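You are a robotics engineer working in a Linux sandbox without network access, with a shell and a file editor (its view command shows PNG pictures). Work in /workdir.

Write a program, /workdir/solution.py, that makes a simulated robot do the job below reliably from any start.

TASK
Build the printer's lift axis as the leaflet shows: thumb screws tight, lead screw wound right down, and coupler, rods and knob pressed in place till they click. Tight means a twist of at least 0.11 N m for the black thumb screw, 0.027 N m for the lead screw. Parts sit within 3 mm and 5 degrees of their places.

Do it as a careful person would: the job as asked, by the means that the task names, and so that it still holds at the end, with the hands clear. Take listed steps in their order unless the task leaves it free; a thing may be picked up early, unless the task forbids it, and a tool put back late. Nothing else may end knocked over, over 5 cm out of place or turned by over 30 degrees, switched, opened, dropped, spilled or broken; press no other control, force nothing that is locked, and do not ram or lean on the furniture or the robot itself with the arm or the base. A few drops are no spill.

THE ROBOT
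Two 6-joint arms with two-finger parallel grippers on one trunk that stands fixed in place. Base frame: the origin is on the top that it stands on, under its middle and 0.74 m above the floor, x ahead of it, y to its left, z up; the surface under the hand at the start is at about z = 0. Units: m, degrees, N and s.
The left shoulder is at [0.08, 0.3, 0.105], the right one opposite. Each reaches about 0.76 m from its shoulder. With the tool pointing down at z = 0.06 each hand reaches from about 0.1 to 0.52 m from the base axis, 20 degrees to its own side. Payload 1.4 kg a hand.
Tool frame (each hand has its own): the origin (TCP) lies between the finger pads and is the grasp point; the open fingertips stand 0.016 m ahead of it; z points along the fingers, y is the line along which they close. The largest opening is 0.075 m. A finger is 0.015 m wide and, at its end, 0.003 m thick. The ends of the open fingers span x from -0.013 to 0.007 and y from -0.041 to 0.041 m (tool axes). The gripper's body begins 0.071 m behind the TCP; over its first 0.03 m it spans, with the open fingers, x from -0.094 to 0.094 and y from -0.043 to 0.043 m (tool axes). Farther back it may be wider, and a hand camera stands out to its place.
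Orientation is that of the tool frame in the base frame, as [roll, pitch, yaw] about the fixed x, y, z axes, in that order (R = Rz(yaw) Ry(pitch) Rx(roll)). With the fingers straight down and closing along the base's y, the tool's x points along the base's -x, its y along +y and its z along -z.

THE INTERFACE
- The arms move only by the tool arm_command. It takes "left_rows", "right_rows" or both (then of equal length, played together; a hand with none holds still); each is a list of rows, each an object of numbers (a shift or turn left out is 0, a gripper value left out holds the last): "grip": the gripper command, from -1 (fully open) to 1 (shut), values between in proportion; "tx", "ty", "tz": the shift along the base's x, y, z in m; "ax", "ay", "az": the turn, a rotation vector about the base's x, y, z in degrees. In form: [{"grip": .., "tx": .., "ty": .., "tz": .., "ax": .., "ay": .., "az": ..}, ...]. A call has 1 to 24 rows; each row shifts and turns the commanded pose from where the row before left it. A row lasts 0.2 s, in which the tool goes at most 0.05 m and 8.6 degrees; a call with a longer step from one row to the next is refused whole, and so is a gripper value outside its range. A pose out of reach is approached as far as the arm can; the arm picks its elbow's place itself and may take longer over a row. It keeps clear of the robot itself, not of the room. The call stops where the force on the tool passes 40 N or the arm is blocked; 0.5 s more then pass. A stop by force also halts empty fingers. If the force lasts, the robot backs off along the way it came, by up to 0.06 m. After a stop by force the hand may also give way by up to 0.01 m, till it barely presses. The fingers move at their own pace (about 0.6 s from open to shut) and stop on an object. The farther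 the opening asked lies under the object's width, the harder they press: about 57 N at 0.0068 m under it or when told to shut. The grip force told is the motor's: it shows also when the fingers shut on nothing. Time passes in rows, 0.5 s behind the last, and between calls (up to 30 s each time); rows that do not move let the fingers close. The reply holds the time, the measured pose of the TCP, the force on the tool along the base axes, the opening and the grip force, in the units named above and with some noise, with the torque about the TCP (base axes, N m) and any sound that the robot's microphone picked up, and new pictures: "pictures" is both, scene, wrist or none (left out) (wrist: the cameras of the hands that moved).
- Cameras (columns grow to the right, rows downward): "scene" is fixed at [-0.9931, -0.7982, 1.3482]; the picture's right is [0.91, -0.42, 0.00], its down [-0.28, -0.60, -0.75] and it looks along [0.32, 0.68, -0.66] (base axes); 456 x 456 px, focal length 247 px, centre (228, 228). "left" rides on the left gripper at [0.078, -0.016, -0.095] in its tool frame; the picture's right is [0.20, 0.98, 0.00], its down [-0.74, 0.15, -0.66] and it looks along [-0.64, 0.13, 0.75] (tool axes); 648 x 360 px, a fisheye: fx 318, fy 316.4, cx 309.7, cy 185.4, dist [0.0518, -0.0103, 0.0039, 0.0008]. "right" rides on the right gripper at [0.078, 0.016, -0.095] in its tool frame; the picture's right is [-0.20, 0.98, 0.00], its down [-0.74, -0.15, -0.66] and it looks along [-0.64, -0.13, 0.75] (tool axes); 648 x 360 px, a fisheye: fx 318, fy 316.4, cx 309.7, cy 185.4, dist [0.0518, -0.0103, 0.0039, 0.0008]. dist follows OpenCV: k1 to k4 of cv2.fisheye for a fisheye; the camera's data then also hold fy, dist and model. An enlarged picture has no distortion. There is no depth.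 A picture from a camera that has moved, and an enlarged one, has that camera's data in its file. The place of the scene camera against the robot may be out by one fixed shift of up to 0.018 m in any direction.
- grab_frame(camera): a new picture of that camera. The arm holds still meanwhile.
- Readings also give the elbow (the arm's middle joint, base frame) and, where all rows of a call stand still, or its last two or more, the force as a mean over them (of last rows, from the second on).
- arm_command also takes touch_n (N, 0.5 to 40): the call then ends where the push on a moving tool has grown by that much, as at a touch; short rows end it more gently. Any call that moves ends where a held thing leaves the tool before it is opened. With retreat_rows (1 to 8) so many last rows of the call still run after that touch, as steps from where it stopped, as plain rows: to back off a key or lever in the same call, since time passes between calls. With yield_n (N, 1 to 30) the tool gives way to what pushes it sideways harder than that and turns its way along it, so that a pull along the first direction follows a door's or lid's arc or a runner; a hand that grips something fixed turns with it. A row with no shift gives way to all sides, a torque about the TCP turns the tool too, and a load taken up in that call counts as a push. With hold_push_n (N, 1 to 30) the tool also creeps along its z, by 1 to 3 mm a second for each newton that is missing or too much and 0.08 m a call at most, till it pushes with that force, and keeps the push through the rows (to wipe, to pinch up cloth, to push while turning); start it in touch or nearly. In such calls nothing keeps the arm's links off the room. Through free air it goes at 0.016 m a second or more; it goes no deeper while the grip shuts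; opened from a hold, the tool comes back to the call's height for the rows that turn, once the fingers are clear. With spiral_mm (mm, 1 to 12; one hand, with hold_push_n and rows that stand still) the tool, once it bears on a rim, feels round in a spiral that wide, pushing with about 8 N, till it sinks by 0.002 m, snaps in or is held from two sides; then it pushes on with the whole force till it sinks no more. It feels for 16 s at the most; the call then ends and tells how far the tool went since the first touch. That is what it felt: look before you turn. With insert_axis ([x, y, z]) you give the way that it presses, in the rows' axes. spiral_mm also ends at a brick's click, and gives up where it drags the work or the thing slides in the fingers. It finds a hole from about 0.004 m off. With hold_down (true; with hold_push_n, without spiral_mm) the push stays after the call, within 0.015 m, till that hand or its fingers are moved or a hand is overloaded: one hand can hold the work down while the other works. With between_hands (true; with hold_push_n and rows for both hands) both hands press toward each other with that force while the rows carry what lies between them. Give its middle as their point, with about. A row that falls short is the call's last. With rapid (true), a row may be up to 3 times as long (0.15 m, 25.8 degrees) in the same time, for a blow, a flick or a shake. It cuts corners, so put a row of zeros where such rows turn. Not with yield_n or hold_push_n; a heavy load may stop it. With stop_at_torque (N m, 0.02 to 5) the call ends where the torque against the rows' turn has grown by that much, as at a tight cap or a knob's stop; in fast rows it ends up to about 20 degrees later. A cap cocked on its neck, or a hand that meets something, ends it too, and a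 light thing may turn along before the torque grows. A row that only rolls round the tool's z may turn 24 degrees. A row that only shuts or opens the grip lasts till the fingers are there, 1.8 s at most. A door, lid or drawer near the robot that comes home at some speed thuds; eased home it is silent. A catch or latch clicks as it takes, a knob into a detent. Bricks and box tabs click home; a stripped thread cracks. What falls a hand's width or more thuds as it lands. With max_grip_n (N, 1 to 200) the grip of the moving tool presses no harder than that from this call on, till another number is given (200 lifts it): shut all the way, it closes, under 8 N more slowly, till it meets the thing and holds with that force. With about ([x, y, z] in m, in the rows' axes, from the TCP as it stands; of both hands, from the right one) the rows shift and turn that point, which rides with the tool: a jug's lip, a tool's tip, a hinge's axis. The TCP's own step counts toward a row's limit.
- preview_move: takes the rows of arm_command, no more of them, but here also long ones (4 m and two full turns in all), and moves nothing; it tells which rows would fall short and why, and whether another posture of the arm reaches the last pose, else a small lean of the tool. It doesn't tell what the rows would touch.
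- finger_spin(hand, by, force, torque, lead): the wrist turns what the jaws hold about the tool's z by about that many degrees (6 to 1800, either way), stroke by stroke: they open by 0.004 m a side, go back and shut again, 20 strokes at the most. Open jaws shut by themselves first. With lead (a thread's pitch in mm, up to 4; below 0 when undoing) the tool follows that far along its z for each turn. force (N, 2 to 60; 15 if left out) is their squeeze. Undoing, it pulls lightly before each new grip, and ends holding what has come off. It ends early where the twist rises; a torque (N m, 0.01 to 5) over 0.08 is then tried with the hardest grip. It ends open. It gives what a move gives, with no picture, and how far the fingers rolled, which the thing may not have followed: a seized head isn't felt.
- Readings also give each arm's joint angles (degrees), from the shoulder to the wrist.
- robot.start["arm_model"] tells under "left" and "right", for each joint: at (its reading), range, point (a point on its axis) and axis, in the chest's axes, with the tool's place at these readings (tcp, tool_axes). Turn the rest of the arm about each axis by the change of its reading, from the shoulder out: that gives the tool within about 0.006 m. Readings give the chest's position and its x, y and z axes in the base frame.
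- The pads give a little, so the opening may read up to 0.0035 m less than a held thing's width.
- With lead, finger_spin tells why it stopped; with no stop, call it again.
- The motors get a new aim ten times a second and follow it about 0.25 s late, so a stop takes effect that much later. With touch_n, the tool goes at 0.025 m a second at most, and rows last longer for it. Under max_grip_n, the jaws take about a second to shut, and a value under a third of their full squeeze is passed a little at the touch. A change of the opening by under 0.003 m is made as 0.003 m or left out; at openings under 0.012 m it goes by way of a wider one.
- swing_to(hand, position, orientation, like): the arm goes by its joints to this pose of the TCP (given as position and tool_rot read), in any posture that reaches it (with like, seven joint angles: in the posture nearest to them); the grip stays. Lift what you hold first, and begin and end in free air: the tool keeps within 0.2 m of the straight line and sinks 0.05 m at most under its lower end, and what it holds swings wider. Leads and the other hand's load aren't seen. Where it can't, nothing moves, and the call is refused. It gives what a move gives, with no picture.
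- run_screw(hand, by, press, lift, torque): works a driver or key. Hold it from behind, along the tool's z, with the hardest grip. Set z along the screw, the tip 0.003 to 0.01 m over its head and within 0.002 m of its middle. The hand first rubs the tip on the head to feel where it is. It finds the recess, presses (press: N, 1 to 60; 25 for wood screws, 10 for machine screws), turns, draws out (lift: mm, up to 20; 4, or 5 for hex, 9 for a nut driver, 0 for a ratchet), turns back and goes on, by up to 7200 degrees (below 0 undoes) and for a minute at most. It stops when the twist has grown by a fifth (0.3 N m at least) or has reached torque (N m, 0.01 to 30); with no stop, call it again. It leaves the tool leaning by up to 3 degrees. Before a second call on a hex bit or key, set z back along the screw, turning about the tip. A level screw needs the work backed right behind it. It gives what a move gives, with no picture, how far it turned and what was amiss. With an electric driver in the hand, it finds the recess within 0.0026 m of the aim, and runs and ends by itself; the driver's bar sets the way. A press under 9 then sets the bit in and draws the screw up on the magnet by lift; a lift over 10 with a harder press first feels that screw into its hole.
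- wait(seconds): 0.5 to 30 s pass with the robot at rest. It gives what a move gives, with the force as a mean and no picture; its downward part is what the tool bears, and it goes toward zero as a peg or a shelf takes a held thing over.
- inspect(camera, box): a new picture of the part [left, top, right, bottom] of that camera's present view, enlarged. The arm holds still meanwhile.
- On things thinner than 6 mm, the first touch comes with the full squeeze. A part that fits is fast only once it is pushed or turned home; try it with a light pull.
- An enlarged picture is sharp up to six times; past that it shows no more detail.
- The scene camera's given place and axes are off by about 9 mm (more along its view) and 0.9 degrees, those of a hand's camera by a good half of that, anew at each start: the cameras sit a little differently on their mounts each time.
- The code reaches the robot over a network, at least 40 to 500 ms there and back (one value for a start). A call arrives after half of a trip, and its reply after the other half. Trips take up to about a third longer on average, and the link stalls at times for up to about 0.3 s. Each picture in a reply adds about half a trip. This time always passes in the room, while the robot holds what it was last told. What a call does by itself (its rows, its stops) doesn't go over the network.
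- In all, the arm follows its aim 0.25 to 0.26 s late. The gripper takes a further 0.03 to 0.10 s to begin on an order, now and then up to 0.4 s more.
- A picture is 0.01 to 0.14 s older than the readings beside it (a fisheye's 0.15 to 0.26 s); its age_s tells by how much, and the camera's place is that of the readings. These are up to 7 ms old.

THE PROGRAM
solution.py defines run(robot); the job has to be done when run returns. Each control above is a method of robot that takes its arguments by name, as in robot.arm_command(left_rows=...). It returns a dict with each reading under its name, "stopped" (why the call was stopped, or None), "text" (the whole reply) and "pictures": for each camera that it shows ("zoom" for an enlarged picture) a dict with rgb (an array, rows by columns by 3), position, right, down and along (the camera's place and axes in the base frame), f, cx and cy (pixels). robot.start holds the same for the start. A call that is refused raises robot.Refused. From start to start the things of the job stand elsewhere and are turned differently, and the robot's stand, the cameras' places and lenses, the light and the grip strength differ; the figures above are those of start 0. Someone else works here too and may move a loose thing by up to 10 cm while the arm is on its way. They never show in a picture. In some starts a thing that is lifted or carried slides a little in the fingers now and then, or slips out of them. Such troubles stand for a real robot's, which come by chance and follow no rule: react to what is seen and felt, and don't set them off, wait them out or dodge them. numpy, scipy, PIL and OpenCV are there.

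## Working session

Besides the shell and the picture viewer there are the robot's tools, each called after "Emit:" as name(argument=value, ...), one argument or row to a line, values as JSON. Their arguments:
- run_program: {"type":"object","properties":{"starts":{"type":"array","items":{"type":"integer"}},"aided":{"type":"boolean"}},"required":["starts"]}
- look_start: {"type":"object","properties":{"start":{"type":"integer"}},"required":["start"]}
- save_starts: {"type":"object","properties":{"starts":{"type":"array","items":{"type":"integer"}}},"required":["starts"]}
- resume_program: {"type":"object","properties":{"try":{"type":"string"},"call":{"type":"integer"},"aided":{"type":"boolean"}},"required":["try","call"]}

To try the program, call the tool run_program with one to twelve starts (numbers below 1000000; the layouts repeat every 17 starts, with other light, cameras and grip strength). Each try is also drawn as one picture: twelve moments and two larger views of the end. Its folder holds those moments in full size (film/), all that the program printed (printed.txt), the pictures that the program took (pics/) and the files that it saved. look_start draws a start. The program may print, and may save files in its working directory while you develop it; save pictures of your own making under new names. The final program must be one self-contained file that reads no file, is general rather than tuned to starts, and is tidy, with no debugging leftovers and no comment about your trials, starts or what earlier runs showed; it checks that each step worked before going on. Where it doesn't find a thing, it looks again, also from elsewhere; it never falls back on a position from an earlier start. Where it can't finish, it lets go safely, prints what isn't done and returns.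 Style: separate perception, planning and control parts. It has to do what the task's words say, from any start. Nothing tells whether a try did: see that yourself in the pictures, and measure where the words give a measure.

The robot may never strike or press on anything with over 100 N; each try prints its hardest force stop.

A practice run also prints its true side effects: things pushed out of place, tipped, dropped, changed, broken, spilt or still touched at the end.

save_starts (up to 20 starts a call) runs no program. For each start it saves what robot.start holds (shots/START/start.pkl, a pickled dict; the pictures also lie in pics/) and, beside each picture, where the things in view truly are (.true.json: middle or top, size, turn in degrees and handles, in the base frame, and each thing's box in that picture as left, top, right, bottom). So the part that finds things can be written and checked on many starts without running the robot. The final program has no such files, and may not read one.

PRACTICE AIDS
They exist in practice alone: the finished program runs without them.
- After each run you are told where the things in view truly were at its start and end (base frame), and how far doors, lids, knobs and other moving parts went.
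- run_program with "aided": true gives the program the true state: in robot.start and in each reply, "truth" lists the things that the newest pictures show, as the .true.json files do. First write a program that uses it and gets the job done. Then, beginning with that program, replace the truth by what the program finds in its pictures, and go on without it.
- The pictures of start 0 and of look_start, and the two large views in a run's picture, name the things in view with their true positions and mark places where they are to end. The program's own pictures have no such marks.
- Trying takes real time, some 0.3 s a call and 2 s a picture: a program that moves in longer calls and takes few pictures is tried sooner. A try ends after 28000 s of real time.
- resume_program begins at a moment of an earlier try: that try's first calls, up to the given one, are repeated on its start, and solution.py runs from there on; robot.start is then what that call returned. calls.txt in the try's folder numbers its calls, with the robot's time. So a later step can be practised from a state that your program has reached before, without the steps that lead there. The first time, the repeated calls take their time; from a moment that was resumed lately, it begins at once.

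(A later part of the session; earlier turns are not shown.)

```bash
        if self.seat.parent != 'base' and self.hands.watch(OTHER[self.hand], target, postures, along):
            self.cameras.append(OTHER[self.hand])
        self.hands.approach(self.hand, stations)

    def look(self):
        parent = self.seat.parent
        if parent != 'base' and self.eyes.track(self.cameras[::-1], parent, resting_doubts(parent, np.eye(4))) is False:
            raise Missing(parent)
        for guide in self.seat.guides:
            self.eyes.track(self.cameras, guide, [spread([0.2, 0.2, 0.05], [0.1, 0.1, 0.3 * bool(symmetry_of(guide))])])
        slides = [carried(self.grasp, spread(np.array([1, 0.2, 1]) * size, np.array([0.2, 2, 0.2]) * size, PINCH)) for size in (0.7, 4)]
        self.eyes.track(self.cameras[::-1] if is_long(self.name) else self.cameras, self.name, slides)

    def enter(self, entry):
        """Feels the part past a narrow place."""
        depth = min(0.006, entry - self.lowest + 0.003)
        for attempt, offset in enumerate(pecks_for(self.name)):
            if attempt:
                self.go(entry + 0.005)
            if attempt < 2 and entry == self.seat.top or attempt == 1:
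                self.look()
            self.offset = offset
            self.go(entry + 0.004)
            miss = self.arm.settle(self.tool(entry + 0.002), self.tip())
            if miss > 0.005:
                break
            self.go(entry - depth, 0.12, push=0.0)
            TRACE('enter', name=self.name, attempt=attempt, miss=miss * 1e3, past=(entry - self.height()) * 1e3, F=self.link.force(self.hand))
            if self.height() < entry - min(0.003, entry - self.lowest - 0.001):
                return
        raise Setback(f'the {self.name} does not go in')

    def lower(self):
        """Brings the part down to where it is let go; where that fails, it is drawn out again."""
        try:
            if not len(self.seat.entries):
                self.look()
                self.go(self.lowest + 0.006)
                self.arm.settle(self.tool(self.lowest + 0.004), self.tip())
            for entry in self.seat.entries[self.seat.entries > self.lowest]:
                self.enter(entry)
            floor = max(self.lowest, self.seat.rest)
            self.go(floor + 0.002, 0.3, push=0.0)
            self.go(floor - 0.002 * (self.lowest <= self.seat.rest), 0.15, push=0.0)
            TRACE('lowered', name=self.name, height=self.height() * 1e3, floor=floor * 1e3, F=self.link.force(self.hand))
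            if self.height() > floor + 0.006:
                raise Setback(f'the {self.name} sticks above its place')
        except Setback:
            if self.hands.holds(self.hand):
                self.arm.glide(moved(self.arm.pose(), max(0.001, self.seat.top + HOVER - self.height()) * Z), pace=0.3)
            raise

    def clicked(self):
        return self.link.clicks > self.clicks

    def press(self):
        """Pushes harder step by step till the part clicks."""
        for push in np.arange(4, min(34, strongest_push(self.hand, self.arm.joints())), 3):
            if self.clicked() or self.go(self.height(), 0.25, push=push, rest=2)['stopped']:
                break
            TRACE('press', push=push, height=self.height() * 1e3, F=self.link.force(self.hand), lat=(self.arm.miss(self.tool(0), self.tip())[:2] * 1e3).round(1))
        self.go(self.height(), 0.4, push=0.0)

    def release(self):
        """Lets the part go, and notes where it should now lie."""
        try:
            self.hands.let_go(self.hand, self.name, self.seat.parent)
        finally:
            pose = moved(self.goal, self.seat.rest * (not self.clicked()) * Z)
            doubt = spread([0.7, 0.7, 2], [1, 1, 0.01 + bool(symmetry_of(self.name))])
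            self.belief.put(self.name, self.seat.parent, pose, doubt if self.seat.parent != 'base' else 4 * resting_doubts(self.name, pose)[0])


class Winding:
    """Turns a screw home stroke by stroke."""

    def __init__(self, hands, name):
        self.hands, self.belief, self.eyes, self.link = hands, hands.belief, hands.eyes, hands.link
        self.name, self.thread = name, SEATS[name].thread
        plan = hands.planner.strokes(name, SEATS[name])
        if plan is None:
            raise Setback(f'no hand can turn the {name}')
        self.hand, self.grasp, self.angles, self.door = plan
        self.arm, self.cameras, self.strokes = hands.arms[self.hand], [self.hand], 0
        self.opening = self.thread.hold.width + self.thread.hold.spare
        hands.hold[self.hand] = self.thread.hold

    def __enter__(self):
        stations = [self.thread.hold.backed(self.tool(self.door))] + [self.tool(angle) for angle in self.angles[::3]]
        target = apply(self.tool(self.door), PINCH)
        if self.hands.watch(OTHER[self.hand], target, self.belief.solve(self.hand, np.array(stations))):
            self.cameras.append(OTHER[self.hand])
        self.hands.approach(self.hand, stations)
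        self.hands.open_to(self.hand, self.opening)
        self.look()
        self.arm.glide(self.tool(self.door), PINCH)
        return self

    def __exit__(self, *_):
        self.hands.open_to(self.hand, self.opening)
        self.swing(self.door)
        self.arm.glide(self.thread.hold.backed(self.arm.pose()))

    def height(self):
        return self.hands.planner.misfit(self.name)[0][2]

    def tool(self, angle, sunk=0.0):
        above = max(0.0, self.height() - self.thread.follow) + sunk
        pinch = apply(self.grasp, PINCH)[2] * Z
        return frame(origin=apply(self.belief.pose(self.name), pinch - above * Z) - pinch) @ turn(Z, angle) @ self.grasp

    def angle(self):
        middle = self.angles.mean()
        return middle + wrap(yaw_of(self.arm.pose() @ inverse(self.grasp)) - middle)

    def look(self):
        if self.eyes.track(self.cameras, 'foot', resting_doubts('foot', np.eye(4))) is False:
            raise Missing('foot')
        doubts = [spread([0.05, 0.05, size], 0.01) for size in ((0.01,) if is_long(self.name) else (0.6, 4.0))]
        if self.eyes.track(self.cameras, self.name, doubts) is False:
            raise Missing(self.name)

    def arc(self, end):
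        start = self.angle()
        return np.linspace(start, end, 2 + int(abs(end - start) / 10))[1:]

    def swing(self, end):
        self.arm.follow(self.arm.postures([self.tool(angle) for angle in self.arc(end)]))

    def stroke(self, **options):
        """Takes a new grip and turns; gives the angle, the twist at its end, and whether something stopped it."""
        self.swing(self.angles[0])
        self.strokes += 1
        if self.strokes % 3 == 0:
            self.look()
        self.arm.settle(self.tool(self.angles[0]), PINCH, 0.0008, 3)
        self.arm.grip(0.0, self.thread.squeeze)
        if not self.hands.holds(self.hand):
            raise Missing(self.name)
        start, angles = self.angle(), self.arc(self.angles[-1])
        sinks = np.minimum(self.thread.pitch * (start - angles) / 360, max(0.0, self.height() + 0.001))
        reply = self.arm.follow(self.arm.postures([self.tool(*aim) for aim in zip(angles, sinks)]), 0.9, push=0.5, **options)
        turned, twist = start - self.angle(), self.link.readings[self.hand + '_moment'][2]
        self.belief.reframe(self.name, shift(z=-min(sinks[-1], self.thread.pitch * turned / 360)))
        TRACE('stroke', name=self.name, height=self.height() * 1e3, turned=turned, twist=twist, F=self.link.force(self.hand), miss=(self.arm.miss(self.tool(self.angle()), PINCH) * 1e3).round(1))
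        self.arm.glide(self.tool(self.angle() + 2), PINCH, push=0.0, rest=0)
        self.arm.grip(self.opening, 200)
        return turned, twist, reply['stopped']

    def degrees_left(self):
        return 360 * max(0.0, self.height()) / self.thread.pitch

    def till_stopped(self, times):
        """Winds till the twist has ended so many strokes in a row."""
        allowance, stops = 1.5 * self.degrees_left() + 1500, 0
        while stops < times:
            turned, _, stopped = self.stroke(stop_at_torque=self.thread.twist)
            stops, allowance = stops + 1 if stopped else 0, allowance - max(turned, 60)
            if allowance < 0:
                raise Setback(f'the {self.name} does not come tight')

    def till_slipping(self):
        """Winds all the way down and on till the fingers slip on the screw, which they do at more than its twist."""
        left, twists = self.degrees_left(), []
        while left > 0:
            turned, twist, _ = self.stroke()
            left -= max(turned, 20)
            twists.append(twist)
        free, felt = np.median(twists[:-1]) if len(twists) > 3 else 0.0, 0
        for _ in range(5):
            felt += self.stroke()[1] > free + self.thread.twist
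            if felt == 2:
                return
        raise Setback(f'the {self.name} does not come tight')


''')
sub('i_skills','''class Missing(Setback):''','''class BadGrasp(Setback):
    """A part has to be set down and taken anew."""


class Missing(Setback):''',"squeeze=45, twist=0.16, follow=6","squeeze=45, twist=0.15, follow=6")
E
python3 - <<'E'
import sys;sys.path.insert(0,'/workdir/dev')
from ed import *
sub('f_eyes','''LEAST_SAMPLES = 18
''','''def ripple_strengths(view, pose, heights, bodies):
    """How plain the ripple of the lead screw's thread is at these heights along it; NaN where it is hidden."""
    around = np.radians(heading(inverse(pose)[:3, 3]) + np.arange(-50, 51, 10))[:, None]
    points = apply(pose, np.stack(np.broadcast_arrays(3.8 * MM * np.cos(around), 3.8 * MM * np.sin(around), heights), -1))
    pixels, window = view.project(points), (int(round(RIPPLE / (heights[1] - heights[0]))), 1)
    wave = np.log(view.sample(pixels).mean(-1) + 10) * np.exp(2j * np.pi * heights / RIPPLE)
    strength = np.hypot(*(cv2.blur(cv2.blur(part, window), window) for part in (wave.real.copy(), wave.imag.copy())))
    seen = trace(bodies, unit(points.reshape(-1, 3)))[0].reshape(wave.shape) > np.linalg.norm(points, axis=-1) - 0.002
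    seen = cv2.erode((seen & view.holds(pixels)).astype(np.uint8), np.ones((3, 2 * window[0])))
    return np.where(seen.sum(0) > 2, (strength * seen).sum(0) / np.maximum(seen.sum(0), 1), np.nan)


LEAST_SAMPLES = 18
''','''    def teal_patches(self''','''    def read_thread(self, hand, name, heights):
        """The strength of the thread's ripple at heights along the lead screw, or None."""
        view, (others, fingers) = self.framed(hand, name, np.outer(heights[::50], Z)), self.surroundings(hand, name)
        return view and ripple_strengths(view, self.belief.relative(camera_of(hand), name)[0], heights, others + fingers)

    def thread_rise(self, hand, name):
        """How much higher the lead screw's thread ends than the belief has it; None if that can't be seen."""
        rises = np.arange(-0.016, 0.04, 0.0001)
        strength = self.read_thread(hand, name, THREAD_END + rises)
        if strength is None or np.isfinite(strength).sum() < 200:
            return None
        level = 0.4 * np.nanpercentile(strength, 88)
        end = int(np.cumsum(np.nan_to_num(np.clip(strength / level - 1, -1, 1))).argmax())
        below, above = strength[max(0, end - 60):end - 10], strength[end + 15:end + 65]
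        TRACE('thread', rise=rises[end] * 1e3, level=level, below=below.mean(), above=above.mean())
        return rises[end] if len(below) == len(above) == 50 and below.mean() > 3 * above.mean() else None

    def teal_patches(self''')
sub('b_tparts',"POST_Y, ROD_X = 31.0, 42.0\n","POST_Y, ROD_X = 31.0, 42.0\nRIPPLE, THREAD_END = 2 * MM, 94.5 * MM\n")
cut('j_find',"    def tell_ends(","    def view_of(",'''    def tell_ends(self, name):
        """Tells a coupler's ends apart by its bores and a lead screw's by its thread; true once that is done."""
        tried = []
        for _ in range(3):
            pose = self.belief.pose(name)
            hand = self.view_of(apply(pose, heart_of(name)), tried, (0.15, 0.19, 0.24, 0.3), (22, 32, 42, 54, 70),
                                pose[:3, 2] if name == 'coupler' else None)
            if hand and self.eyes.track([hand], name, resting_doubts(name, pose)):
                as_thought = self.eyes.read_bore(hand, name) if name == 'coupler' else self.eyes.thread_is_low(hand, name)
                if as_thought is False:
                    self.belief.reframe(name, end_for_end(name))
                if as_thought is not None:
                    return True
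        return False

''')
sub('f_eyes','''    def teal_patches(self''','''    def thread_is_low(self, hand, name):
        """Whether the lead screw's thread lies at the lower end of its frame; None if unclear."""
        strength = self.read_thread(hand, name, np.arange(0, top_of(name)[2], 0.0001))
        low, high = (np.nan, np.nan) if strength is None else (strength[50:350].mean(), strength[-350:-50].mean())
        return bool(low > high) if max(low, high) > 2.5 * min(low, high) else None

    def teal_patches(self''')
sub('j_find',"(name != 'coupler' or self.tell_ends(name))","(name not in ('coupler', 'lead screw') or self.tell_ends(name))")
cut('j_find',"    def search(self, name):",None,'''    def sight(self, name, doubts=None):
        """Looks at a part where it should be, from up to three places; gives the hand that saw it, or None."""
        tried, denied = [], 0
        distances = (0.17, 0.21, 0.26, 0.32) if reach_of(name) < 0.08 else (0.26, 0.32, 0.38)
        while len(tried) < 3 and denied < 2:
            pose = self.belief.pose(name)
            hand = self.view_of(apply(pose, heart_of(name)), tried, distances, (22, 34, 46, 58))
            if not hand:
                break
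            if self.belief.parent[name] != 'base':
                self.eyes.track([hand], self.belief.parent[name], resting_doubts('foot', np.eye(4)))
            seen = self.eyes.track([hand], name, doubts or resting_doubts(name, pose))
            if seen:
                return hand
            denied += seen is False
        return None

    def gauge(self, name, cameras):
        """Measures how high the lead screw stands by the end of its thread; true once that is done."""
        tried = []
        for attempt in range(4):
            if attempt:
                cameras = [self.view_of(apply(self.belief.pose(name), THREAD_END * Z), tried, (0.18, 0.23, 0.29), (12, 22, 34))]
            for hand in filter(None, cameras):
                rise = self.eyes.thread_rise(hand, name) if self.eyes.measure(hand, name) else None
                if rise is not None:
                    self.belief.reframe(name, shift(z=rise))
                    return True
        return False

    def refind(self, name):
        """Finds a part that was missed: where it was, with what it stands in, or elsewhere."""
        parent = self.belief.parent.get(name)
        if parent in ('foot', 'stand') and not self.sight(parent):
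            self.search(parent)
        if not (parent and self.sight(name, SEATED_DOUBTS if parent == 'foot' else None)):
            self.search(name)

    def search(self, name):
        """Finds a part anew, and with it the parts that it carries."""
        if name not in self.belief.local:
            return self.scour(name, None, 0.065)
        last = self.belief.pose(name)
        riders = {rider: self.belief.local[rider] for rider in self.belief.parts() if self.belief.parent[rider] == name}
        tallest = max([0.065] + [apply(pose, top_of(rider))[2] for rider, pose in riders.items()])
        for part in (name, *riders):
            self.belief.forget(part)
        try:
            self.scour(name, apply(last, heart_of(name)) * [1, 1, 0], tallest)
        finally:
            if name in ('foot', 'stand'):
                if name not in self.belief.local:
                    self.belief.put(name, 'base', last, resting_doubts(name, last)[1])
                self.belief.reframe(name, turn(Z, 180 * (self.belief.pose(name)[:3, 0] @ last[:3, 0] < 0)))
            for rider, pose in riders.items():
                self.belief.put(rider, name, pose, LOOSE_IN_HOLE)

    def scour(self, name, last, height):
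        """Searches round the place where a part was last, then the whole table; the arms stay above its height."""
        clutter = self.planner.clutter
        try:
            for everywhere in (False, False, True) if last is not None else (True,):
                keep_off = [] if last is None else [Block(shift(*last), (*[0.12 + reach_of(name)] * 2, height), True)]
                if everywhere:
                    self.planner.clutter = clutter + keep_off + [Block(shift(0.3, 0, 0), (1, 1, 0.065))]
                    shots = self.look_round()
                else:
                    self.planner.clutter, shots, tried = clutter + keep_off, [], []
                    for _ in range(3):
                        hand = self.view_of(last, tried, (0.28, 0.33, 0.4), (50, 62, 74))
                        shots += [self.eyes.shot(hand)] if hand else []
                self.planner.clutter = clutter + keep_off * (height > 0.07)
                poses = self.candidates(TableMap(self.belief, shots, known=self.belief.parts()), name, last) if shots else []
                taken = lambda pose: clutter[0].distance(apply(pose, heart_of(name))[None] * [1, 1, 0])[0] <= 0
                if self.find_among(name, [pose for pose in poses if last is None or not taken(pose)]):
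                    if last is None:
                        clutter[0].erase(blocks_of(name, self.belief.pose(name)), 0.02)
                    return
        finally:
            self.planner.clutter = clutter
        raise Setback(f'the {name} is not to be found')
''')
sub('j_find','''LOOSE_IN_HOLE = spread([0.4, 0.4, 0.6], [1.3, 1.3, 0.01])
''','''LOOSE_IN_HOLE = spread([0.4, 0.4, 0.6], [1.3, 1.3, 0.01])
SEATED_DOUBTS = [spread(0.01, 0.01), spread([1.5, 1.5, 8], [3, 3, 4])]
''')
open(path('j_job'),'w').write('''

# ======================================================================================
# The job
# ======================================================================================

TRIES = 8
MISHAPS = (Setback, ArithmeticError, LookupError, ValueError)


class Job:
    """The steps of the leaflet, each checked and tried again after a setback."""

    def __init__(self, robot):
        self.belief = Belief()
        self.link = Link(robot, self.belief)
        self.eyes, self.planner = Eyes(self.link, self.belief), Planner(self.link, self.belief)
        self.hands = Hands(self.link, self.belief, self.eyes, self.planner)
        self.finder = Finder(self.hands)
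        self.cameras, self.clicked, self.lost = [], set(), []
        self.steps = [('find the parts', self.finder.survey), ('turn the foot into reach', self.ready_foot)]
        for name in SEATS:
            self.steps.append((f'fit the {name}', self.fit, name))
            if name == 'screw 2':
                self.steps += [('run screw 1 in', self.tighten, 'screw 1', 1), ('tighten screw 2', self.tighten, 'screw 2', 3),
                               ('tighten screw 1', self.tighten, 'screw 1', 3)]
            if name == 'lead screw':
                self.steps.append(('wind the lead screw down', self.wind_down, name))

    def run(self):
        try:
            while self.steps:
                TRACE('step', title=self.steps[0][0], job=self)
                self.persist(*self.steps[0][1:])
                self.steps.pop(0)
            print('The lift axis is built.')
        except MISHAPS as mishap:
            print(f'Stopped, as {mishap}. Not done:', ', '.join(step[0] for step in self.steps))
        self.withdraw()

    # ---- Setbacks

    def persist(self, action, *arguments):
        mishap = None
        for attempt in range(TRIES):
            try:
                if mishap:
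                    self.recover(mishap, attempt)
                return action(*arguments)
            except MISHAPS as new:
                mishap = new
                TRACE('mishap', error=new)
        raise mishap

    def recover(self, mishap, attempt):
        """Finds what has been dropped or moved, and sets a part down whose grasp does not serve."""
        for hand in HANDS:
            self.hands.arms[hand].find_aim()
            name = self.hands.dropped(hand)
            if name:
                self.note_fall(name)
                self.hands.open_to(hand, self.hands.hold[hand].width + SPARE_TO_LEAVE)
        if isinstance(mishap, Missing):
            self.lost.append(mishap.name)
        while self.lost:
            self.finder.refind(self.lost[0])
            self.lost = [name for name in self.lost if name != self.lost[0]]
        if isinstance(mishap, BadGrasp) or attempt % 3 == 0:
            for hand in HANDS:
                self.set_down(hand)

    def note_fall(self, name):
        """A part that slips out right above its seat is first looked for there."""
        self.lost.append(name)
        if name in SEATS:
            seat, pose = SEATS[name], self.belief.relative('foot', name)[0]
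            if norm((pose - seat.pose)[:2, 3]) < 0.006:
                self.belief.put(name, 'foot', moved(seat.pose, seat.rest * Z), spread([0.7, 0.7, 2], 1))

    def set_down(self, hand):
        name = self.belief.held_by(hand)
        if name:
            self.put(hand, name, self.planner.refuge(hand, name, self.hands.hold[hand]))

    def withdraw(self):
        """Empties the hands and takes them clear of the work."""
        for action, hand in itertools.product((self.set_down, self.hands.park), HANDS):
            try:
                self.hands.arms[hand].find_aim()
                self.hands.dropped(hand)
                action(hand)
            except MISHAPS as mishap:
                print(f'The {hand} hand is not clear, as {mishap}.')

    # ---- Steps

    def ready_foot(self):
        """Shifts and turns the foot a little where the hands could not reach all seats."""
        hand = self.belief.parent['foot']
        if hand in HANDS:
            self.set_down(hand)
        site = self.planner.foot_site()
        move = site is not None and self.planner.direct('foot', self.belief.pose('foot'), Seat(site, parent='base'), hold_of('foot'))
        TRACE('site', site=site is not None and (site[:2, 3].round(3), round(yaw_of(site))), move=move and move.cost)
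        if move:
            self.hands.take('foot', move)
            self.put(move.hand, 'foot', move.seat)
            if not self.finder.sight('foot'):
                raise Missing('foot')

    def fit(self, name):
        seat = SEATS[name]
        if name not in self.belief.local:
            raise Missing(name)
        if not self.sits(name):
            self.clicked.discard(name)
            self.put(self.fetch(name), name, seat)
            self.check(name)
        if seat.push and name not in self.clicked:
            self.press(name)
            self.check(name)
            if name not in self.clicked:
                raise Setback(f'the {name} does not click')

    def sits(self, name):
        """Whether a part lies on its seat as it should before it is pressed or wound."""
        if self.belief.parent[name] != 'foot':
            return False
        off, angle = self.planner.misfit(name)
        loose = name not in self.clicked and SEATS[name].rest > 0
        return norm(off[:2]) < 0.003 + 0.004 * loose and -0.004 < off[2] < 0.003 + SEATS[name].rest * loose and angle < 4 + 3 * loose

    def check(self, name):
        seen = self.eyes.track(self.cameras, name, SEATED_DOUBTS) or self.finder.sight(name, SEATED_DOUBTS)
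        TRACE('check', name=name, seen=seen, off=self.planner.misfit(name)[0] * 1e3, angle=self.planner.misfit(name)[1])
        if not seen:
            raise Missing(name)
        if name == 'coupler' and name not in self.clicked:
            self.finder.tell_ends(name)
        if not self.sits(name):
            raise Setback(f'the {name} does not sit in its place')

    def fetch(self, name):
        """Gets a part into a hand that can bring it to its seat; gives that hand."""
        for _ in range(4):
            if self.belief.parent[name] in HANDS:
                return self.belief.parent[name]
            move = self.planner.transfer(name, SEATS[name])
            if move is None:
                raise Missing(name)
            TRACE('move', name=name, hand=move.hand, cost=move.cost, tilt=180 - lean_of(move.grasp), pinch=apply(move.grasp, PINCH), relay=move.seat is not SEATS[name] and move.seat.pose[:3, 3].round(3).tolist())
            self.hands.take(name, move)
            if move.seat is not SEATS[name]:
                self.put(move.hand, name, move.seat)
        raise Setback(f'the {name} does not come into a good grasp')

    def put(self, hand, name, seat):
        fitting = Fitting(self.hands, hand, name, seat)
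        fitting.arrive()
        fitting.lower()
        self.finish(fitting)

    def press(self, name):
        move = self.planner.pressing(name, SEATS[name])
        if move is None:
            raise Setback(f'no hand can press the {name}')
        TRACE('pressing', name=name, hand=move.hand, cost=move.cost, tilt=180 - lean_of(move.grasp), pinch=apply(move.grasp, PINCH))
        self.hands.grasp(name, move)
        self.finish(Fitting(self.hands, move.hand, name, SEATS[name], in_place=True))

    def finish(self, fitting):
        try:
            if fitting.seat.push:
                fitting.press()
        finally:
            if fitting.seat.push and fitting.clicked():
                self.clicked.add(fitting.name)
            self.cameras = fitting.cameras
            fitting.release()

    def tighten(self, name, stops):
        self.fit(name)
        with Winding(self.hands, name) as winding:
            winding.till_stopped(stops)
        self.cameras = winding.cameras
        self.belief.loosen(name, spread([0.1, 0.1, 1.5], 0.1))
        self.check(name)
        if winding.height() > 0.002:
            raise Setback(f'the {name} has stopped short of the strap')

    def wind_down(self, name):
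        self.fit(name)
        with Winding(self.hands, name) as winding:
            winding.till_slipping()
        if not self.finder.gauge(name, winding.cameras[::-1]):
            raise Setback(f'the thread of the {name} is not to be seen')
        if winding.height() > 0.003:
            raise Setback(f'the {name} has stopped short of its place')
        self.belief.put(name, 'foot', SEATS[name].pose, spread(0.3, 0.1))


def run(robot):
    Job(robot).run()
''')
sub('./lib',"        elif what=='survey':","""        elif what=='step':
            j=k['job'];s.link=j.link;s.say('STEP',k['title'],'cpu %.0f rss %d'%(time.process_time(),resource.getrusage(0).ru_maxrss/1e3),s.note(j))
            r=j.link.robot;j.link.robot=None;pickle.dump((j,s.calls),open('%04d.ck'%s.calls,'wb'));j.link.robot=r
        elif what=='mishap':
            e=k['error'];s.say('MISHAP',type(e).__name__,e,[f.name for f in traceback.extract_tb(e.__traceback__)][1:] if isinstance(e,Setback) else traceback.format_exc())
        elif what=='survey':""","pickle, time, json, sys","pickle, time, json, sys, resource, traceback","s.seen=[]\n    def open","s.seen=[]; s.note=lambda j:''\n    def open")
sub('./exp',"x=X_();x.belief=b=Belief();x.link=TRACE.link=Link(robot,b);x.eyes=Eyes(x.link,b);x.planner=Planner(x.link,b);x.hands=Hands(x.link,b,x.eyes,x.planner);x.arms=x.hands.arms;x.job=Job(x.link,b,x.eyes,x.planner,x.hands)\n","x=Job(robot);TRACE.link=x.link;TRACE.truth=robot.start.get('truth',[]);TRACE.seen.append(TRACE.truth);TRACE.note=note\n",
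"x.hands.__dict__.setdefault('hold',{});","TRACE.note=note;","def compare(x):",'''def note(j):
    """true misfits of the parts on the foot (newest truth)"""
    tr=all_truth();F=[t for t in tr if t['name']=='axis foot'];out=[]
    if not F or 'foot' not in j.belief.local: return ''
    F=F[0];T=on_table(*F['centre'][:2],F['yaw'])
    if abs(wrap(yaw_of(j.belief.pose('foot'))-F['yaw']))>90: T=T@turn(Z,180)
    for n in [n for n in SEATS if j.belief.parent.get(n)=='foot'][-2:]:
        p=apply(T@SEATS[n].pose,middle_of(n));c=[t for t in tr if TRUE.get(t['name'])==kind_of(n)]
        if c: t=min(c,key=lambda t:norm(t['centre']-p));out.append('%s %s/%d'%(n,((t['centre']-p)*1e3).round().astype(int).tolist(),t['tilt']))
    if len(j.steps)>1 and j.steps[0][0].startswith('turn the foot'): compare(j)
    return 'foot %s %d | '%(F['centre'][:2],F['yaw'])+' | '.join(out)
def compare(x):''')
E
cat > /workdir/solution.py <<'E'
import sys; sys.path.insert(0,'/workdir/dev')
from exp import *
@guarded
def run(robot):
    x=setup(robot);x.run();TRACE.say('END',note(x))
E
cd /tmp/p1; cat > /tmp/t5.py <<'E'
import sys;sys.path.insert(0,'/workdir/dev')
from exp import *
class R: pass
for s in map(int,sys.argv[1:]):
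    r=R();r.start=pickle.load(open(f'/workdir/shots/{s}/start.pkl','rb'));x=setup(r);b=x.belief
    from_truth(x,layout_truth(s));t=time.time();st=x.planner.strain(b.pose('foot'));t1=time.time();site=x.planner.foot_site()
    print(s,round(st,1),round(t1-t,1),round(time.time()-t1,1),end=' ')
    if site is not None:
        m=x.planner.direct('foot',b.pose('foot'),Seat(site,parent='base'),hold_of('foot'))
        print(to_twist(inverse(b.pose('foot'))@site).round(3),x.planner.strain(site),m and (m.hand,m.cost),end='')
    print()
E
python3 /tmp/t5.py 0 1 2 3 4 5 6 7 8 9 10 11 12 13 14 15 16
```

```text
0 inf 0.1 1.7 [-0.008  0.029  0.     0.     0.     0.384] 1.4392119730353776 ('left', np.float64(1.9658869260987717))
1 1.5 0.2 0.2 
2 1.4 0.2 0.2 
3 1.8 0.2 0.2 
4 1.8 0.3 0.3 
5 2.1 0.2 0.2 
6 1.6 0.2 0.2 
7 1.5 0.2 0.2 
8 1.6 0.2 0.2 
9 1.4 0.1 0.1 
10 1.4 0.2 0.2 
11 1.5 0.2 0.2 
12 2.0 0.2 0.2 
13 1.4 0.2 0.2 
14 1.4 0.1 0.1 
15 1.4 0.2 0.2 
16 2.6 0.2 0.2 
```

Emit:
run_program(
  starts=[0,6,7,16],
  aided=true,
)

```text
start 0: the program ran to its end; ended at 1259 s after 714 calls; force stops 0; side effects: none; picture: runs/034_start0/film.png
truly, at the start (base frame, m): axis foot middle [0.156, 0.019, 0.023], turned -165.0 degrees; lift motor middle [0.309, 0.166, 0.03], turned 72.0 degrees; stop sleeve middle [0.326, 0.059, 0.03], turned -61.0 degrees; stop sleeve middle [0.282, -0.007, 0.03], turned -164.0 degrees; brass bushing middle [0.234, -0.089, 0.012], turned -109.0 degrees; lift carriage middle [0.134, -0.15, 0.01], turned -134.0 degrees; top block middle [0.26, -0.348, 0.009], turned 107.0 degrees; black thumb screw middle [0.379, -0.193, 0.009], turned -34.0 degrees; guide rod middle [0.312, -0.086, 0.09], turned 90.0 degrees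; black thumb screw middle [0.36, -0.27, 0.009], turned -49.0 degrees; guide rod middle [0.312, -0.128, 0.09], turned 90.0 degrees; shaft coupler middle [0.281, 0.059, 0.01], turned 1.0 degrees; lead screw middle [0.312, -0.17, 0.073], turned 90.0 degrees; jog knob middle [0.261, 0.246, 0.009], turned 16.0 degrees; leaflet middle [0.489, 0.155, 0.133], turned -96.0 degrees; filament drive wheel middle [0.28, 0.422, 0.009], turned 90.0 degrees
truly, at the end (base frame, m): axis foot middle [0.172, -0.003, 0.023], turned -143.0 degrees; lift motor middle [0.383, 0.158, 0.028], turned 82.0 degrees; motor strap middle [0.151, 0.213, 0.004], turned -117.0 degrees; brass bushing middle [0.032, 0.071, 0.012], turned 126.0 degrees; brass bushing middle [0.234, -0.089, 0.012], turned -109.0 degrees; lift carriage middle [0.134, -0.15, 0.01], turned -134.0 degrees; top block middle [0.311, -0.355, 0.009], turned 105.0 degrees; black thumb screw middle [0.379, -0.193, 0.009], turned -34.0 degrees; black thumb screw middle [0.36, -0.27, 0.009], turned -49.0 degrees; output bearing middle [0.217, 0.422, 0.004], turned 90.0 degrees; filament drive wheel middle [0.28, 0.422, 0.009], turned 90.0 degrees; output carrier middle [0.147, 0.435, 0.018], turned -105.0 degrees; ring gear middle [0.164, 0.526, 0.015], turned -82.0 degrees; gearbox cover middle [0.274, 0.509, 0.007], turned -100.0 degrees; leaflet middle [0.491, 0.65, 0.133], turned -90.0 degrees; planet carrier middle [0.147, 0.765, 0.014], turned -70.0 degrees
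Stopped, as the motor is not to be found. Not done: fit the motor, fit the strap, fit the screw 1, fit the screw 2, run screw 1 in, tighten screw 2, tighten screw 1, fit the coupler, fit the rod 1, fit the rod 2, fit the sleeve 1, fit the sleeve 2, fit the carriage, fit the bushing 1, fit the bushing 2, fit the lead screw, wind the lead screw down, fit the top block, fit the knob

start 6: the program ran to its end; ended at 1007 s after 606 calls; force stops 0; side effects: gb wheel tipped; gb wheel was pushed out of place; gb wheel is still touched; picture: runs/034_start6/film.png
truly, at the start (base frame, m): axis foot middle [0.184, -0.09, 0.023], turned -54.0 degrees; lift motor middle [0.296, 0.273, 0.03], turned 99.0 degrees; motor strap middle [0.245, 0.173, 0.004], turned -118.0 degrees; brass bushing middle [0.336, 0.169, 0.012], turned 111.0 degrees; stop sleeve middle [0.406, 0.104, 0.03], turned -149.0 degrees; lift carriage middle [0.279, -0.312, 0.01], turned -80.0 degrees; top block middle [0.333, -0.078, 0.009], turned 45.0 degrees; black thumb screw middle [0.517, -0.298, 0.009], turned 153.0 degrees; guide rod middle [0.412, -0.136, 0.09], turned 90.0 degrees; black thumb screw middle [0.424, -0.344, 0.009], turned 10.0 degrees; guide rod middle [0.412, -0.178, 0.09], turned 90.0 degrees; shaft coupler middle [0.303, 0.078, 0.01], turned -147.0 degrees; lead screw middle [0.412, -0.22, 0.073], turned 90.0 degrees; jog knob middle [0.413, 0.221, 0.009], turned 113.0 degrees; filament drive wheel middle [0.38, 0.372, 0.009], turned 90.0 degrees; output bearing middle [0.317, 0.372, 0.004], turned 90.0 degrees
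truly, at the end (base frame, m): axis foot middle [0.184, -0.091, 0.023], turned -54.0 degrees; lift motor middle [0.184, -0.09, 0.038], turned -54.0 degrees; motor strap middle [0.184, -0.091, 0.051], turned -54.0 degrees; stop sleeve middle [0.168, 0.119, 0.03], turned 20.0 degrees; lift carriage middle [0.279, -0.312, 0.01], turned -80.0 degrees; top block middle [0.333, -0.078, 0.009], turned 45.0 degrees; black thumb screw middle [0.591, -0.152, 0.008], turned 153.0 degrees; black thumb screw middle [0.159, -0.109, 0.052], turned -171.0 degrees; guide rod middle [0.412, -0.178, 0.09], turned 90.0 degrees; lead screw middle [0.412, -0.22, 0.073], turned 90.0 degrees; jog knob middle [0.413, 0.221, 0.009], turned 113.0 degrees; filament drive wheel middle [0.213, 0.435, 0.229], turned 6.0 degrees; ring gear middle [0.264, 0.476, 0.015], turned -82.0 degrees; output carrier middle [0.247, 0.385, 0.018], turned -105.0 degrees; output bearing middle [0.317, 0.372, 0.004], turned 90.0 degrees; gearbox cover middle [0.374, 0.459, 0.007], turned -100.0 degrees
Stopped, as the screw 2 has moved. Not done: tighten screw 2, tighten screw 1, fit the coupler, fit the rod 1, fit the rod 2, fit the sleeve 1, fit the sleeve 2, fit the carriage, fit the bushing 1, fit the bushing 2, fit the lead screw, wind the lead screw down, fit the top block, fit the knob

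start 7: the program ran to its end; ended at 1039 s after 679 calls; force stops 0; side effects: gb wheel tipped; gb wheel was pushed out of place; picture: runs/034_start7/film.png
truly, at the start (base frame, m): axis foot middle [0.175, -0.089, 0.023], turned -66.0 degrees; lift motor middle [0.435, -0.056, 0.03], turned 20.0 degrees; motor strap middle [0.376, 0.054, 0.004], turned -66.0 degrees; stop sleeve middle [0.303, 0.121, 0.03], turned -1.0 degrees; brass bushing middle [0.263, 0.204, 0.012], turned -53.0 degrees; lift carriage middle [0.25, -0.268, 0.01], turned 167.0 degrees; top block middle [0.321, -0.128, 0.009], turned 97.0 degrees; black thumb screw middle [0.383, -0.291, 0.009], turned -85.0 degrees; guide rod middle [0.412, -0.186, 0.09], turned 90.0 degrees; black thumb screw middle [0.489, -0.371, 0.009], turned 136.0 degrees; guide rod middle [0.412, -0.225, 0.09], turned 90.0 degrees; lead screw middle [0.412, -0.273, 0.073], turned 91.0 degrees; jog knob middle [0.259, 0.068, 0.009], turned -60.0 degrees; filament drive wheel middle [0.38, 0.322, 0.009], turned 90.0 degrees; output bearing middle [0.317, 0.322, 0.004], turned 90.0 degrees; gearbox cover middle [0.374, 0.409, 0.007], turned -100.0 degrees
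truly, at the end (base frame, m): axis foot middle [0.173, -0.089, 0.023], turned -66.0 degrees; motor strap middle [0.173, -0.09, 0.051], turned -67.0 degrees; brass bushing middle [0.263, 0.204, 0.012], turned -53.0 degrees; lift carriage middle [0.25, -0.268, 0.01], turned 167.0 degrees; top block middle [0.321, -0.128, 0.009], turned 97.0 degrees; black thumb screw middle [0.383, -0.291, 0.009], turned -85.0 degrees; guide rod middle [0.412, -0.186, 0.09], turned 90.0 degrees; guide rod middle [0.412, -0.228, 0.09], turned 90.0 degrees; shaft coupler middle [0.166, 0.044, 0.01], turned -86.0 degrees; lead screw middle [0.412, -0.273, 0.073], turned 91.0 degrees; ring gear middle [0.264, 0.426, 0.015], turned -82.0 degrees; output bearing middle [0.317, 0.322, 0.004], turned 90.0 degrees; gearbox cover middle [0.374, 0.409, 0.007], turned -100.0 degrees; planet carrier middle [0.247, 0.665, 0.014], turned -70.0 degrees; leaflet middle [0.591, 0.55, 0.133], turned -90.0 degrees
Stopped, as the screw 2 is not where it was. Not done: tighten screw 2, tighten screw 1, fit the coupler, fit the rod 1, fit the rod 2, fit the sleeve 1, fit the sleeve 2, fit the carriage, fit the bushing 1, fit the bushing 2, fit the lead screw, wind the lead screw down, fit the top block, fit the knob

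start 16: the program ran to its end; ended at 250 s after 171 calls; force stops 0; side effects: none; picture: runs/034_start16/film.png
truly, at the start (base frame, m): axis foot middle [0.219, 0.089, 0.023], turned -162.0 degrees; motor strap middle [0.352, 0.25, 0.004], turned -70.0 degrees; stop sleeve middle [0.327, -0.09, 0.03], turned -162.0 degrees; brass bushing middle [0.385, 0.102, 0.012], turned -127.0 degrees; stop sleeve middle [0.301, 0.378, 0.03], turned -69.0 degrees; brass bushing middle [0.407, 0.184, 0.012], turned -72.0 degrees; lift carriage middle [0.323, -0.183, 0.01], turned -24.0 degrees; top block middle [0.205, -0.094, 0.009], turned 109.0 degrees; black thumb screw middle [0.455, -0.169, 0.009], turned -60.0 degrees; guide rod middle [0.412, -0.036, 0.09], turned 90.0 degrees; black thumb screw middle [0.446, -0.259, 0.009], turned -146.0 degrees; guide rod middle [0.412, -0.078, 0.09], turned 90.0 degrees; shaft coupler middle [0.279, 0.23, 0.01], turned 37.0 degrees; lead screw middle [0.412, -0.12, 0.073], turned 90.0 degrees; jog knob middle [0.456, 0.167, 0.009], turned -62.0 degrees; filament drive wheel middle [0.38, 0.472, 0.009], turned 90.0 degrees
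truly, at the end (base frame, m): axis foot middle [0.219, 0.089, 0.023], turned -162.0 degrees; lift motor middle [0.15, 0.344, 0.03], turned 102.0 degrees; motor strap middle [0.352, 0.25, 0.004], turned -70.0 degrees; stop sleeve middle [0.301, 0.378, 0.03], turned -69.0 degrees; brass bushing middle [0.407, 0.184, 0.012], turned -72.0 degrees; lift carriage middle [0.323, -0.183, 0.01], turned -24.0 degrees; top block middle [0.205, -0.094, 0.009], turned 109.0 degrees; black thumb screw middle [0.455, -0.169, 0.009], turned -60.0 degrees; black thumb screw middle [0.446, -0.259, 0.009], turned -146.0 degrees; jog knob middle [0.456, 0.167, 0.009], turned -62.0 degrees; output carrier middle [0.247, 0.485, 0.018], turned -105.0 degrees; ring gear middle [0.264, 0.576, 0.015], turned -82.0 degrees; filament drive wheel middle [0.38, 0.472, 0.009], turned 90.0 degrees; gearbox cover middle [0.374, 0.559, 0.007], turned -100.0 degrees; planet carrier middle [0.247, 0.815, 0.014], turned -70.0 degrees
Stopped, as the left arm stopped: a pose was out of reach. Not done: fit the motor, fit the strap, fit the screw 1, fit the screw 2, run screw 1 in, tighten screw 2, tighten screw 1, fit the coupler, fit the rod 1, fit the rod 2, fit the sleeve 1, fit the sleeve 2, fit the carriage, fit the bushing 1, fit the bushing 2, fit the lead screw, wind the lead screw down, fit the top block, fit the knob
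```

```bash
cd /workdir; W=210 dev/lg 034_start0 "STEP title=turn|STEP turn" | grep -v "identify\|hunt\|BAD" | head -60
```

```text
[180 315] STEP turn the foot into reach cpu 34 rss 485 foot [0.156, 0.019] -165 | 
[180 315] site site=(array([ 0.169, -0.007]), 36) move=1.9665
[189 331] gripped name=foot w=0.0538 miss=[-0.1  0.3  0.2]
[203 347] SETTLE [[4.9, 4.0, -1.7], [3.7, 4.1, -2.8], [3.1, 4.1, -2.6], [3.2, 3.9, -2.4], [2.4, 2.5, -2.4], [2.4, 3.1, -2.7], [2.7, 2.9, -2.8], [2.1, 3.2, -2.6], [3.0, 2.9, -2.7], [2.6, 2.6, -2.6]] dq [-0.02  0
[205 350] lowered name=foot height=-0.2906 floor=0.0 F=[ 1.1  1.2 -1.5]
[212 366] STEP fit the motor cpu 38 rss 485 foot [0.172, -0.003] -143 | 
[212 366] move name=motor hand=left cost=0.6029 tilt=0.0 pinch=[0.   0.   0.03] relay=False
[227 384] SETTLE [[-0.8, -1.2, 0.2], [-0.9, 1.1, -0.6], [-0.5, -1.8, -0.6], [-0.4, 1.2, -0.2], [0.4, -2.1, -0.5], [1.0, 0.9, -0.2], [-2.2, -0.1, -0.2], [-0.3, 1.0, 0.1]] dq [ 0.09 -0.01  0.01  0.2  -0.03  0.29]
[228 386] gripped name=motor w=0.0417 miss=[0.2 0.8 0.2]
[233 395]   reply arm_command {} stopped in row 3 (left hand): the held thing left the tool; the commanded pose is now the measured one []
[233 396] MISHAP Setback the left arm stopped: stopped in row 3 (left hand): the held thing left the tool; the commanded pose is now the measured one ['fit', 'put', 'arrive', 'approach', 'travel', 'follow']
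[355 628] MISHAP Setback the motor is not to be found ['recover', 'refind', 'search', 'scour']
[412 728] MISHAP Setback the motor is not to be found ['recover', 'refind', 'search', 'scour']
[469 825] MISHAP Setback the motor is not to be found ['recover', 'refind', 'search', 'scour']
[529 933] MISHAP Setback the motor is not to be found ['recover', 'refind', 'search', 'scour']
[588 1037] MISHAP Setback the motor is not to be found ['recover', 'refind', 'search', 'scour']
[646 1138] MISHAP Setback the motor is not to be found ['recover', 'refind', 'search', 'scour']
[708 1249] MISHAP Setback the motor is not to be found ['recover', 'refind', 'search', 'scour']
[714 1259] END foot [0.172, -0.003] -143 | 
```

```bash
cd /workdir; W=330 dev/lg 034_start16 "STEP turn" | head -20
```

```text
[118 201] STEP turn the foot into reach cpu 27 rss 496 foot [0.219, 0.089] -162 | 
[118 201] site site=False move=False
[118 201] STEP fit the motor cpu 27 rss 496 foot [0.219, 0.089] -162 | 
[118 201] move name=motor hand=left cost=2.0919 tilt=20.0 pinch=[0.     0.     0.0325] relay=False
[122 208]   reply arm_command {} None ["left hand out of reach, approached as far as the arm can: row 1 (row 1: the arm would meet the robot's body; short by 0.004 m and 2.0 degrees)"]
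[123 210] MISHAP Setback the left arm stopped: a pose was out of reach ['fit', 'fetch', 'take', 'grasp', 'glide', 'follow']
[125 211] move name=motor hand=left cost=1.6881 tilt=10.0 pinch=[0.   0.   0.03] relay=False
[128 213]   reply arm_command {} None ["left hand out of reach, approached as far as the arm can: row 1 (row 1: the arm would meet the robot's body; short by 0.004 m and 1.0 degrees)"]
[129 214] MISHAP Setback the left arm stopped: a pose was out of reach ['fit', 'fetch', 'take', 'grasp', 'glide', 'follow']
[131 216] move name=motor hand=left cost=1.7632 tilt=10.0 pinch=[0.   0.   0.03] relay=False
[134 217]   reply arm_command {} None ["left hand out of reach, approached as far as the arm can: row 1 (row 1: the arm would meet the robot's body; short by 0.006 m and 1.0 degrees)"]
[135 219] MISHAP Setback the left arm stopped: a pose was out of reach ['fit', 'fetch', 'take', 'grasp', 'glide', 'follow']
[137 220] move name=motor hand=left cost=1.7899 tilt=10.0 pinch=[0.     0.     0.0325] relay=False
[140 221]   reply arm_command {} None ["left hand out of reach, approached as far as the arm can: row 1 (row 1: the arm would meet the robot's body; short by 0.008 m and 1.0 degrees)"]
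[141 223] MISHAP Setback the left arm stopped: a pose was out of reach ['fit', 'fetch', 'take', 'grasp', 'glide', 'follow']
[143 225] move name=motor hand=left cost=1.7443 tilt=10.0 pinch=[0.     0.     0.0325] relay=False
[146 226]   reply arm_command {} None ["left hand out of reach, approached as far as the arm can: row 2 (row 2: the arm would meet the robot's body; short by 0.018 m and 0.0 degrees)"]
[147 228] MISHAP Setback the left arm stopped: a pose was out of reach ['fit', 'fetch', 'take', 'grasp', 'glide', 'follow']
[149 229] move name=motor hand=left cost=1.6295 tilt=10.0 pinch=[0.     0.     0.0325] relay=False
[152 230]   reply arm_command {} None ["left hand out of reach, approached as far as the arm can: row 1 (row 1: the arm would meet the robot's body; short by 0.007 m and 0.0 degrees)"]
```

```bash
cd /workdir; grep -n "motor" runs/034_start0/log.txt | sed -n '1,40p' | cut -c1-150; ls runs/034_start0/film runs/034_start0/pics | head -30; ls runs/034_start0/pics | wc -l
```

```text
25:[80 128] identify name=motor merits=[(0.86, 0, 87), (0.86, 0, -3), (0.29, 0, 7)]
26:[80 128] fit#20 left motor sup 0.89 n 414 surprise 1.6  [-0.2 -2.9 -0.7 -0.2  0.   0. ]
72:[180 315] COMPARE foot [-2, 0, 1] 0/0 | carriage [-2, 1, 0] 0/0 | strap [-2, -1, 0] 0/0 | motor [-1, -2, 0] 0/0 | knob [-2, -3, 0] 0/0 | coupler [-
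82:[212 366] STEP fit the motor cpu 38 rss 485 foot [0.172, -0.003] -143 | 
83:[212 366] move name=motor hand=left cost=0.6029 tilt=0.0 pinch=[0.   0.   0.03] relay=False
84:[217 374] fit#50 left motor sup 0.95 n 341 surprise 1.2  [ 1.1 -1.  -0.  -0.  -0.1  0. ]
85:[219 376] fit#51 left motor sup 0.93 n 347 surprise 0.6  [ 0.5  0.3 -0.1 -0.  -0.  -0. ]
87:[228 386] gripped name=motor w=0.0417 miss=[0.2 0.8 0.2]
90:[240 404] fit#52 left motor sup 0.04 n 402 surprise 0.8 BAD [ 0.8  0.2  0.1 -0.   0.3  0.1]
91:[241 404] hunt name=motor merit=0.1195 change=[10.3  0.8 -0.  -0.1  2.   9.4]
92:[241 404] fit#53 left motor sup 0.12 n 433 surprise 0.2 BAD [0.  0.  0.1 0.1 0.1 0.4]
93:[241 404] hunt name=motor merit=0.1121 change=[22.7 -5.8  1.1 -0.2 -0.8 -4.6]
94:[241 404] fit#54 left motor sup 0.11 n 389 surprise 0.7 BAD [ 1.2 -1.9  0.2 -0.1  0.  -0.5]
95:[241 404] hunt name=motor merit=0.1116 change=[11.2  0.8 -0.2  0.   1.5  8.5]
96:[241 404] fit#55 left motor sup 0.12 n 432 surprise 0.5 BAD [-0.6  0.2 -0.   0.1  0.5  1.2]
97:[243 410] fit#56 left motor sup 0.15 n 370 surprise 1.8 BAD [-2.2 -2.  -0.  -0.1  0.5  0. ]
98:[244 410] hunt name=motor merit=0.2471 change=[-7.8 -6.6  0.9  0.3  1.8  8.8]
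99:[244 410] fit#57 left motor sup 0.28 n 370 surprise 1.6 BAD [-1.  -0.1 -0.2  0.2  1.6  4. ]
100:[244 410] hunt name=motor merit=0.2464 change=[-7.2 -6.1  0.7  0.1  1.5  6.8]
101:[244 410] fit#58 left motor sup 0.26 n 367 surprise 1.2 BAD [-0.7 -0.1 -0.1  0.3  0.9  2.4]
102:[244 410] hunt name=motor merit=0.2442 change=[-8.7 -4.7  0.4  0.   2.6  9.6]
103:[244 410] fit#59 left motor sup 0.29 n 370 surprise 1.3 BAD [-0.6 -1.8 -0.1  0.1  0.8  2.8]
104:[255 434] identify name=motor merits=[(0.18, 0, 0), (0.16, 0, 43), (0.12, 0, 50)]
105:[255 434] fit#60 right motor sup 0.23 n 218 surprise 1.0 BAD [ 1.4 -3.9  0.1  0.  -0.  -4.5]
106:[258 439] identify name=motor merits=[(0.18, 0, 76), (0.18, 0, -14), (0.1, 0, 24)]
107:[258 439] fit#61 right motor sup 0.20 n 440 surprise 1.4 BAD [-1.5 -7.3  0.1 -0.   0.  -0. ]
108:[262 448] identify name=motor merits=[(0.1, 0, -2), (0.09, 0, 65), (0.09, 0, 28)]
109:[262 448] fit#62 left motor sup 0.12 n 405 surprise 1.7 BAD [ 3.3  8.2 -0.1  0.  -0.  -2.7]
110:[264 452] identify name=motor merits=[(0.1, 0, 67), (0.06, 0, 28), (0.04, 0, -26)]
111:[264 452] fit#63 left motor sup 0.09 n 381 surprise 1.5 BAD [ 6.4  4.3  0.   0.  -0.   0.1]
112:[266 454] identify name=motor merits=[(0.06, 0, 54), (0.05, 0, 54), (0.02, 0, -24)]
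113:[266 454] fit#64 left motor sup 0.06 n 372 surprise 1.1 BAD [-4.4  4.1 -0.   0.   0.  -0.2]
114:[269 461] identify name=motor merits=[(0.07, 0, -7), (0.03, 0, 62), (0.02, 0, 37)]
115:[269 461] fit#65 left motor sup 0.07 n 414 surprise 2.2 BAD [-2.7 11.2 -0.1  0.   0.  -0. ]
116:[278 479] identify name=motor merits=[(0.18, 0, 16), (0.16, 0, 71), (0.14, 0, 43)]
117:[278 479] fit#66 left motor sup 0.19 n 325 surprise 0.9 BAD [ 2.4  1.4 -0.1  0.   0.   5.2]
118:[281 484] identify name=motor merits=[(0.24, 0, 21), (0.18, 0, 21), (0.1, 0, 76)]
119:[281 484] fit#67 left motor sup 0.30 n 373 surprise 2.3 BAD [  5.3 -10.3   0.4  -0.1  -0.    0.4]
120:[286 493] identify name=motor merits=[(0.05, 0, 22), (0.05, 0, 2), (0.03, 0, 76)]
121:[286 493] fit#68 right motor sup 0.04 n 374 surprise 0.8 BAD [ 1.6  1.6  0.   0.  -0.  -5. ]
runs/034_start0/film:
00_0s.png
01_38s.png
02_82s.png
03_143s.png
04_204s.png
05_292s.png
06_410s.png
07_571s.png
08_752s.png
09_930s.png
10_1091s.png
11_1259s.png

runs/034_start0/pics:
000_left.json
000_left.png
000_right.json
000_right.png
000_scene.json
000_scene.png
010_zoom.json
010_zoom.png
012_right.json
012_right.png
014_right.json
014_right.png
015_zoom.json
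015_zoom.png
018_right.json
516
```

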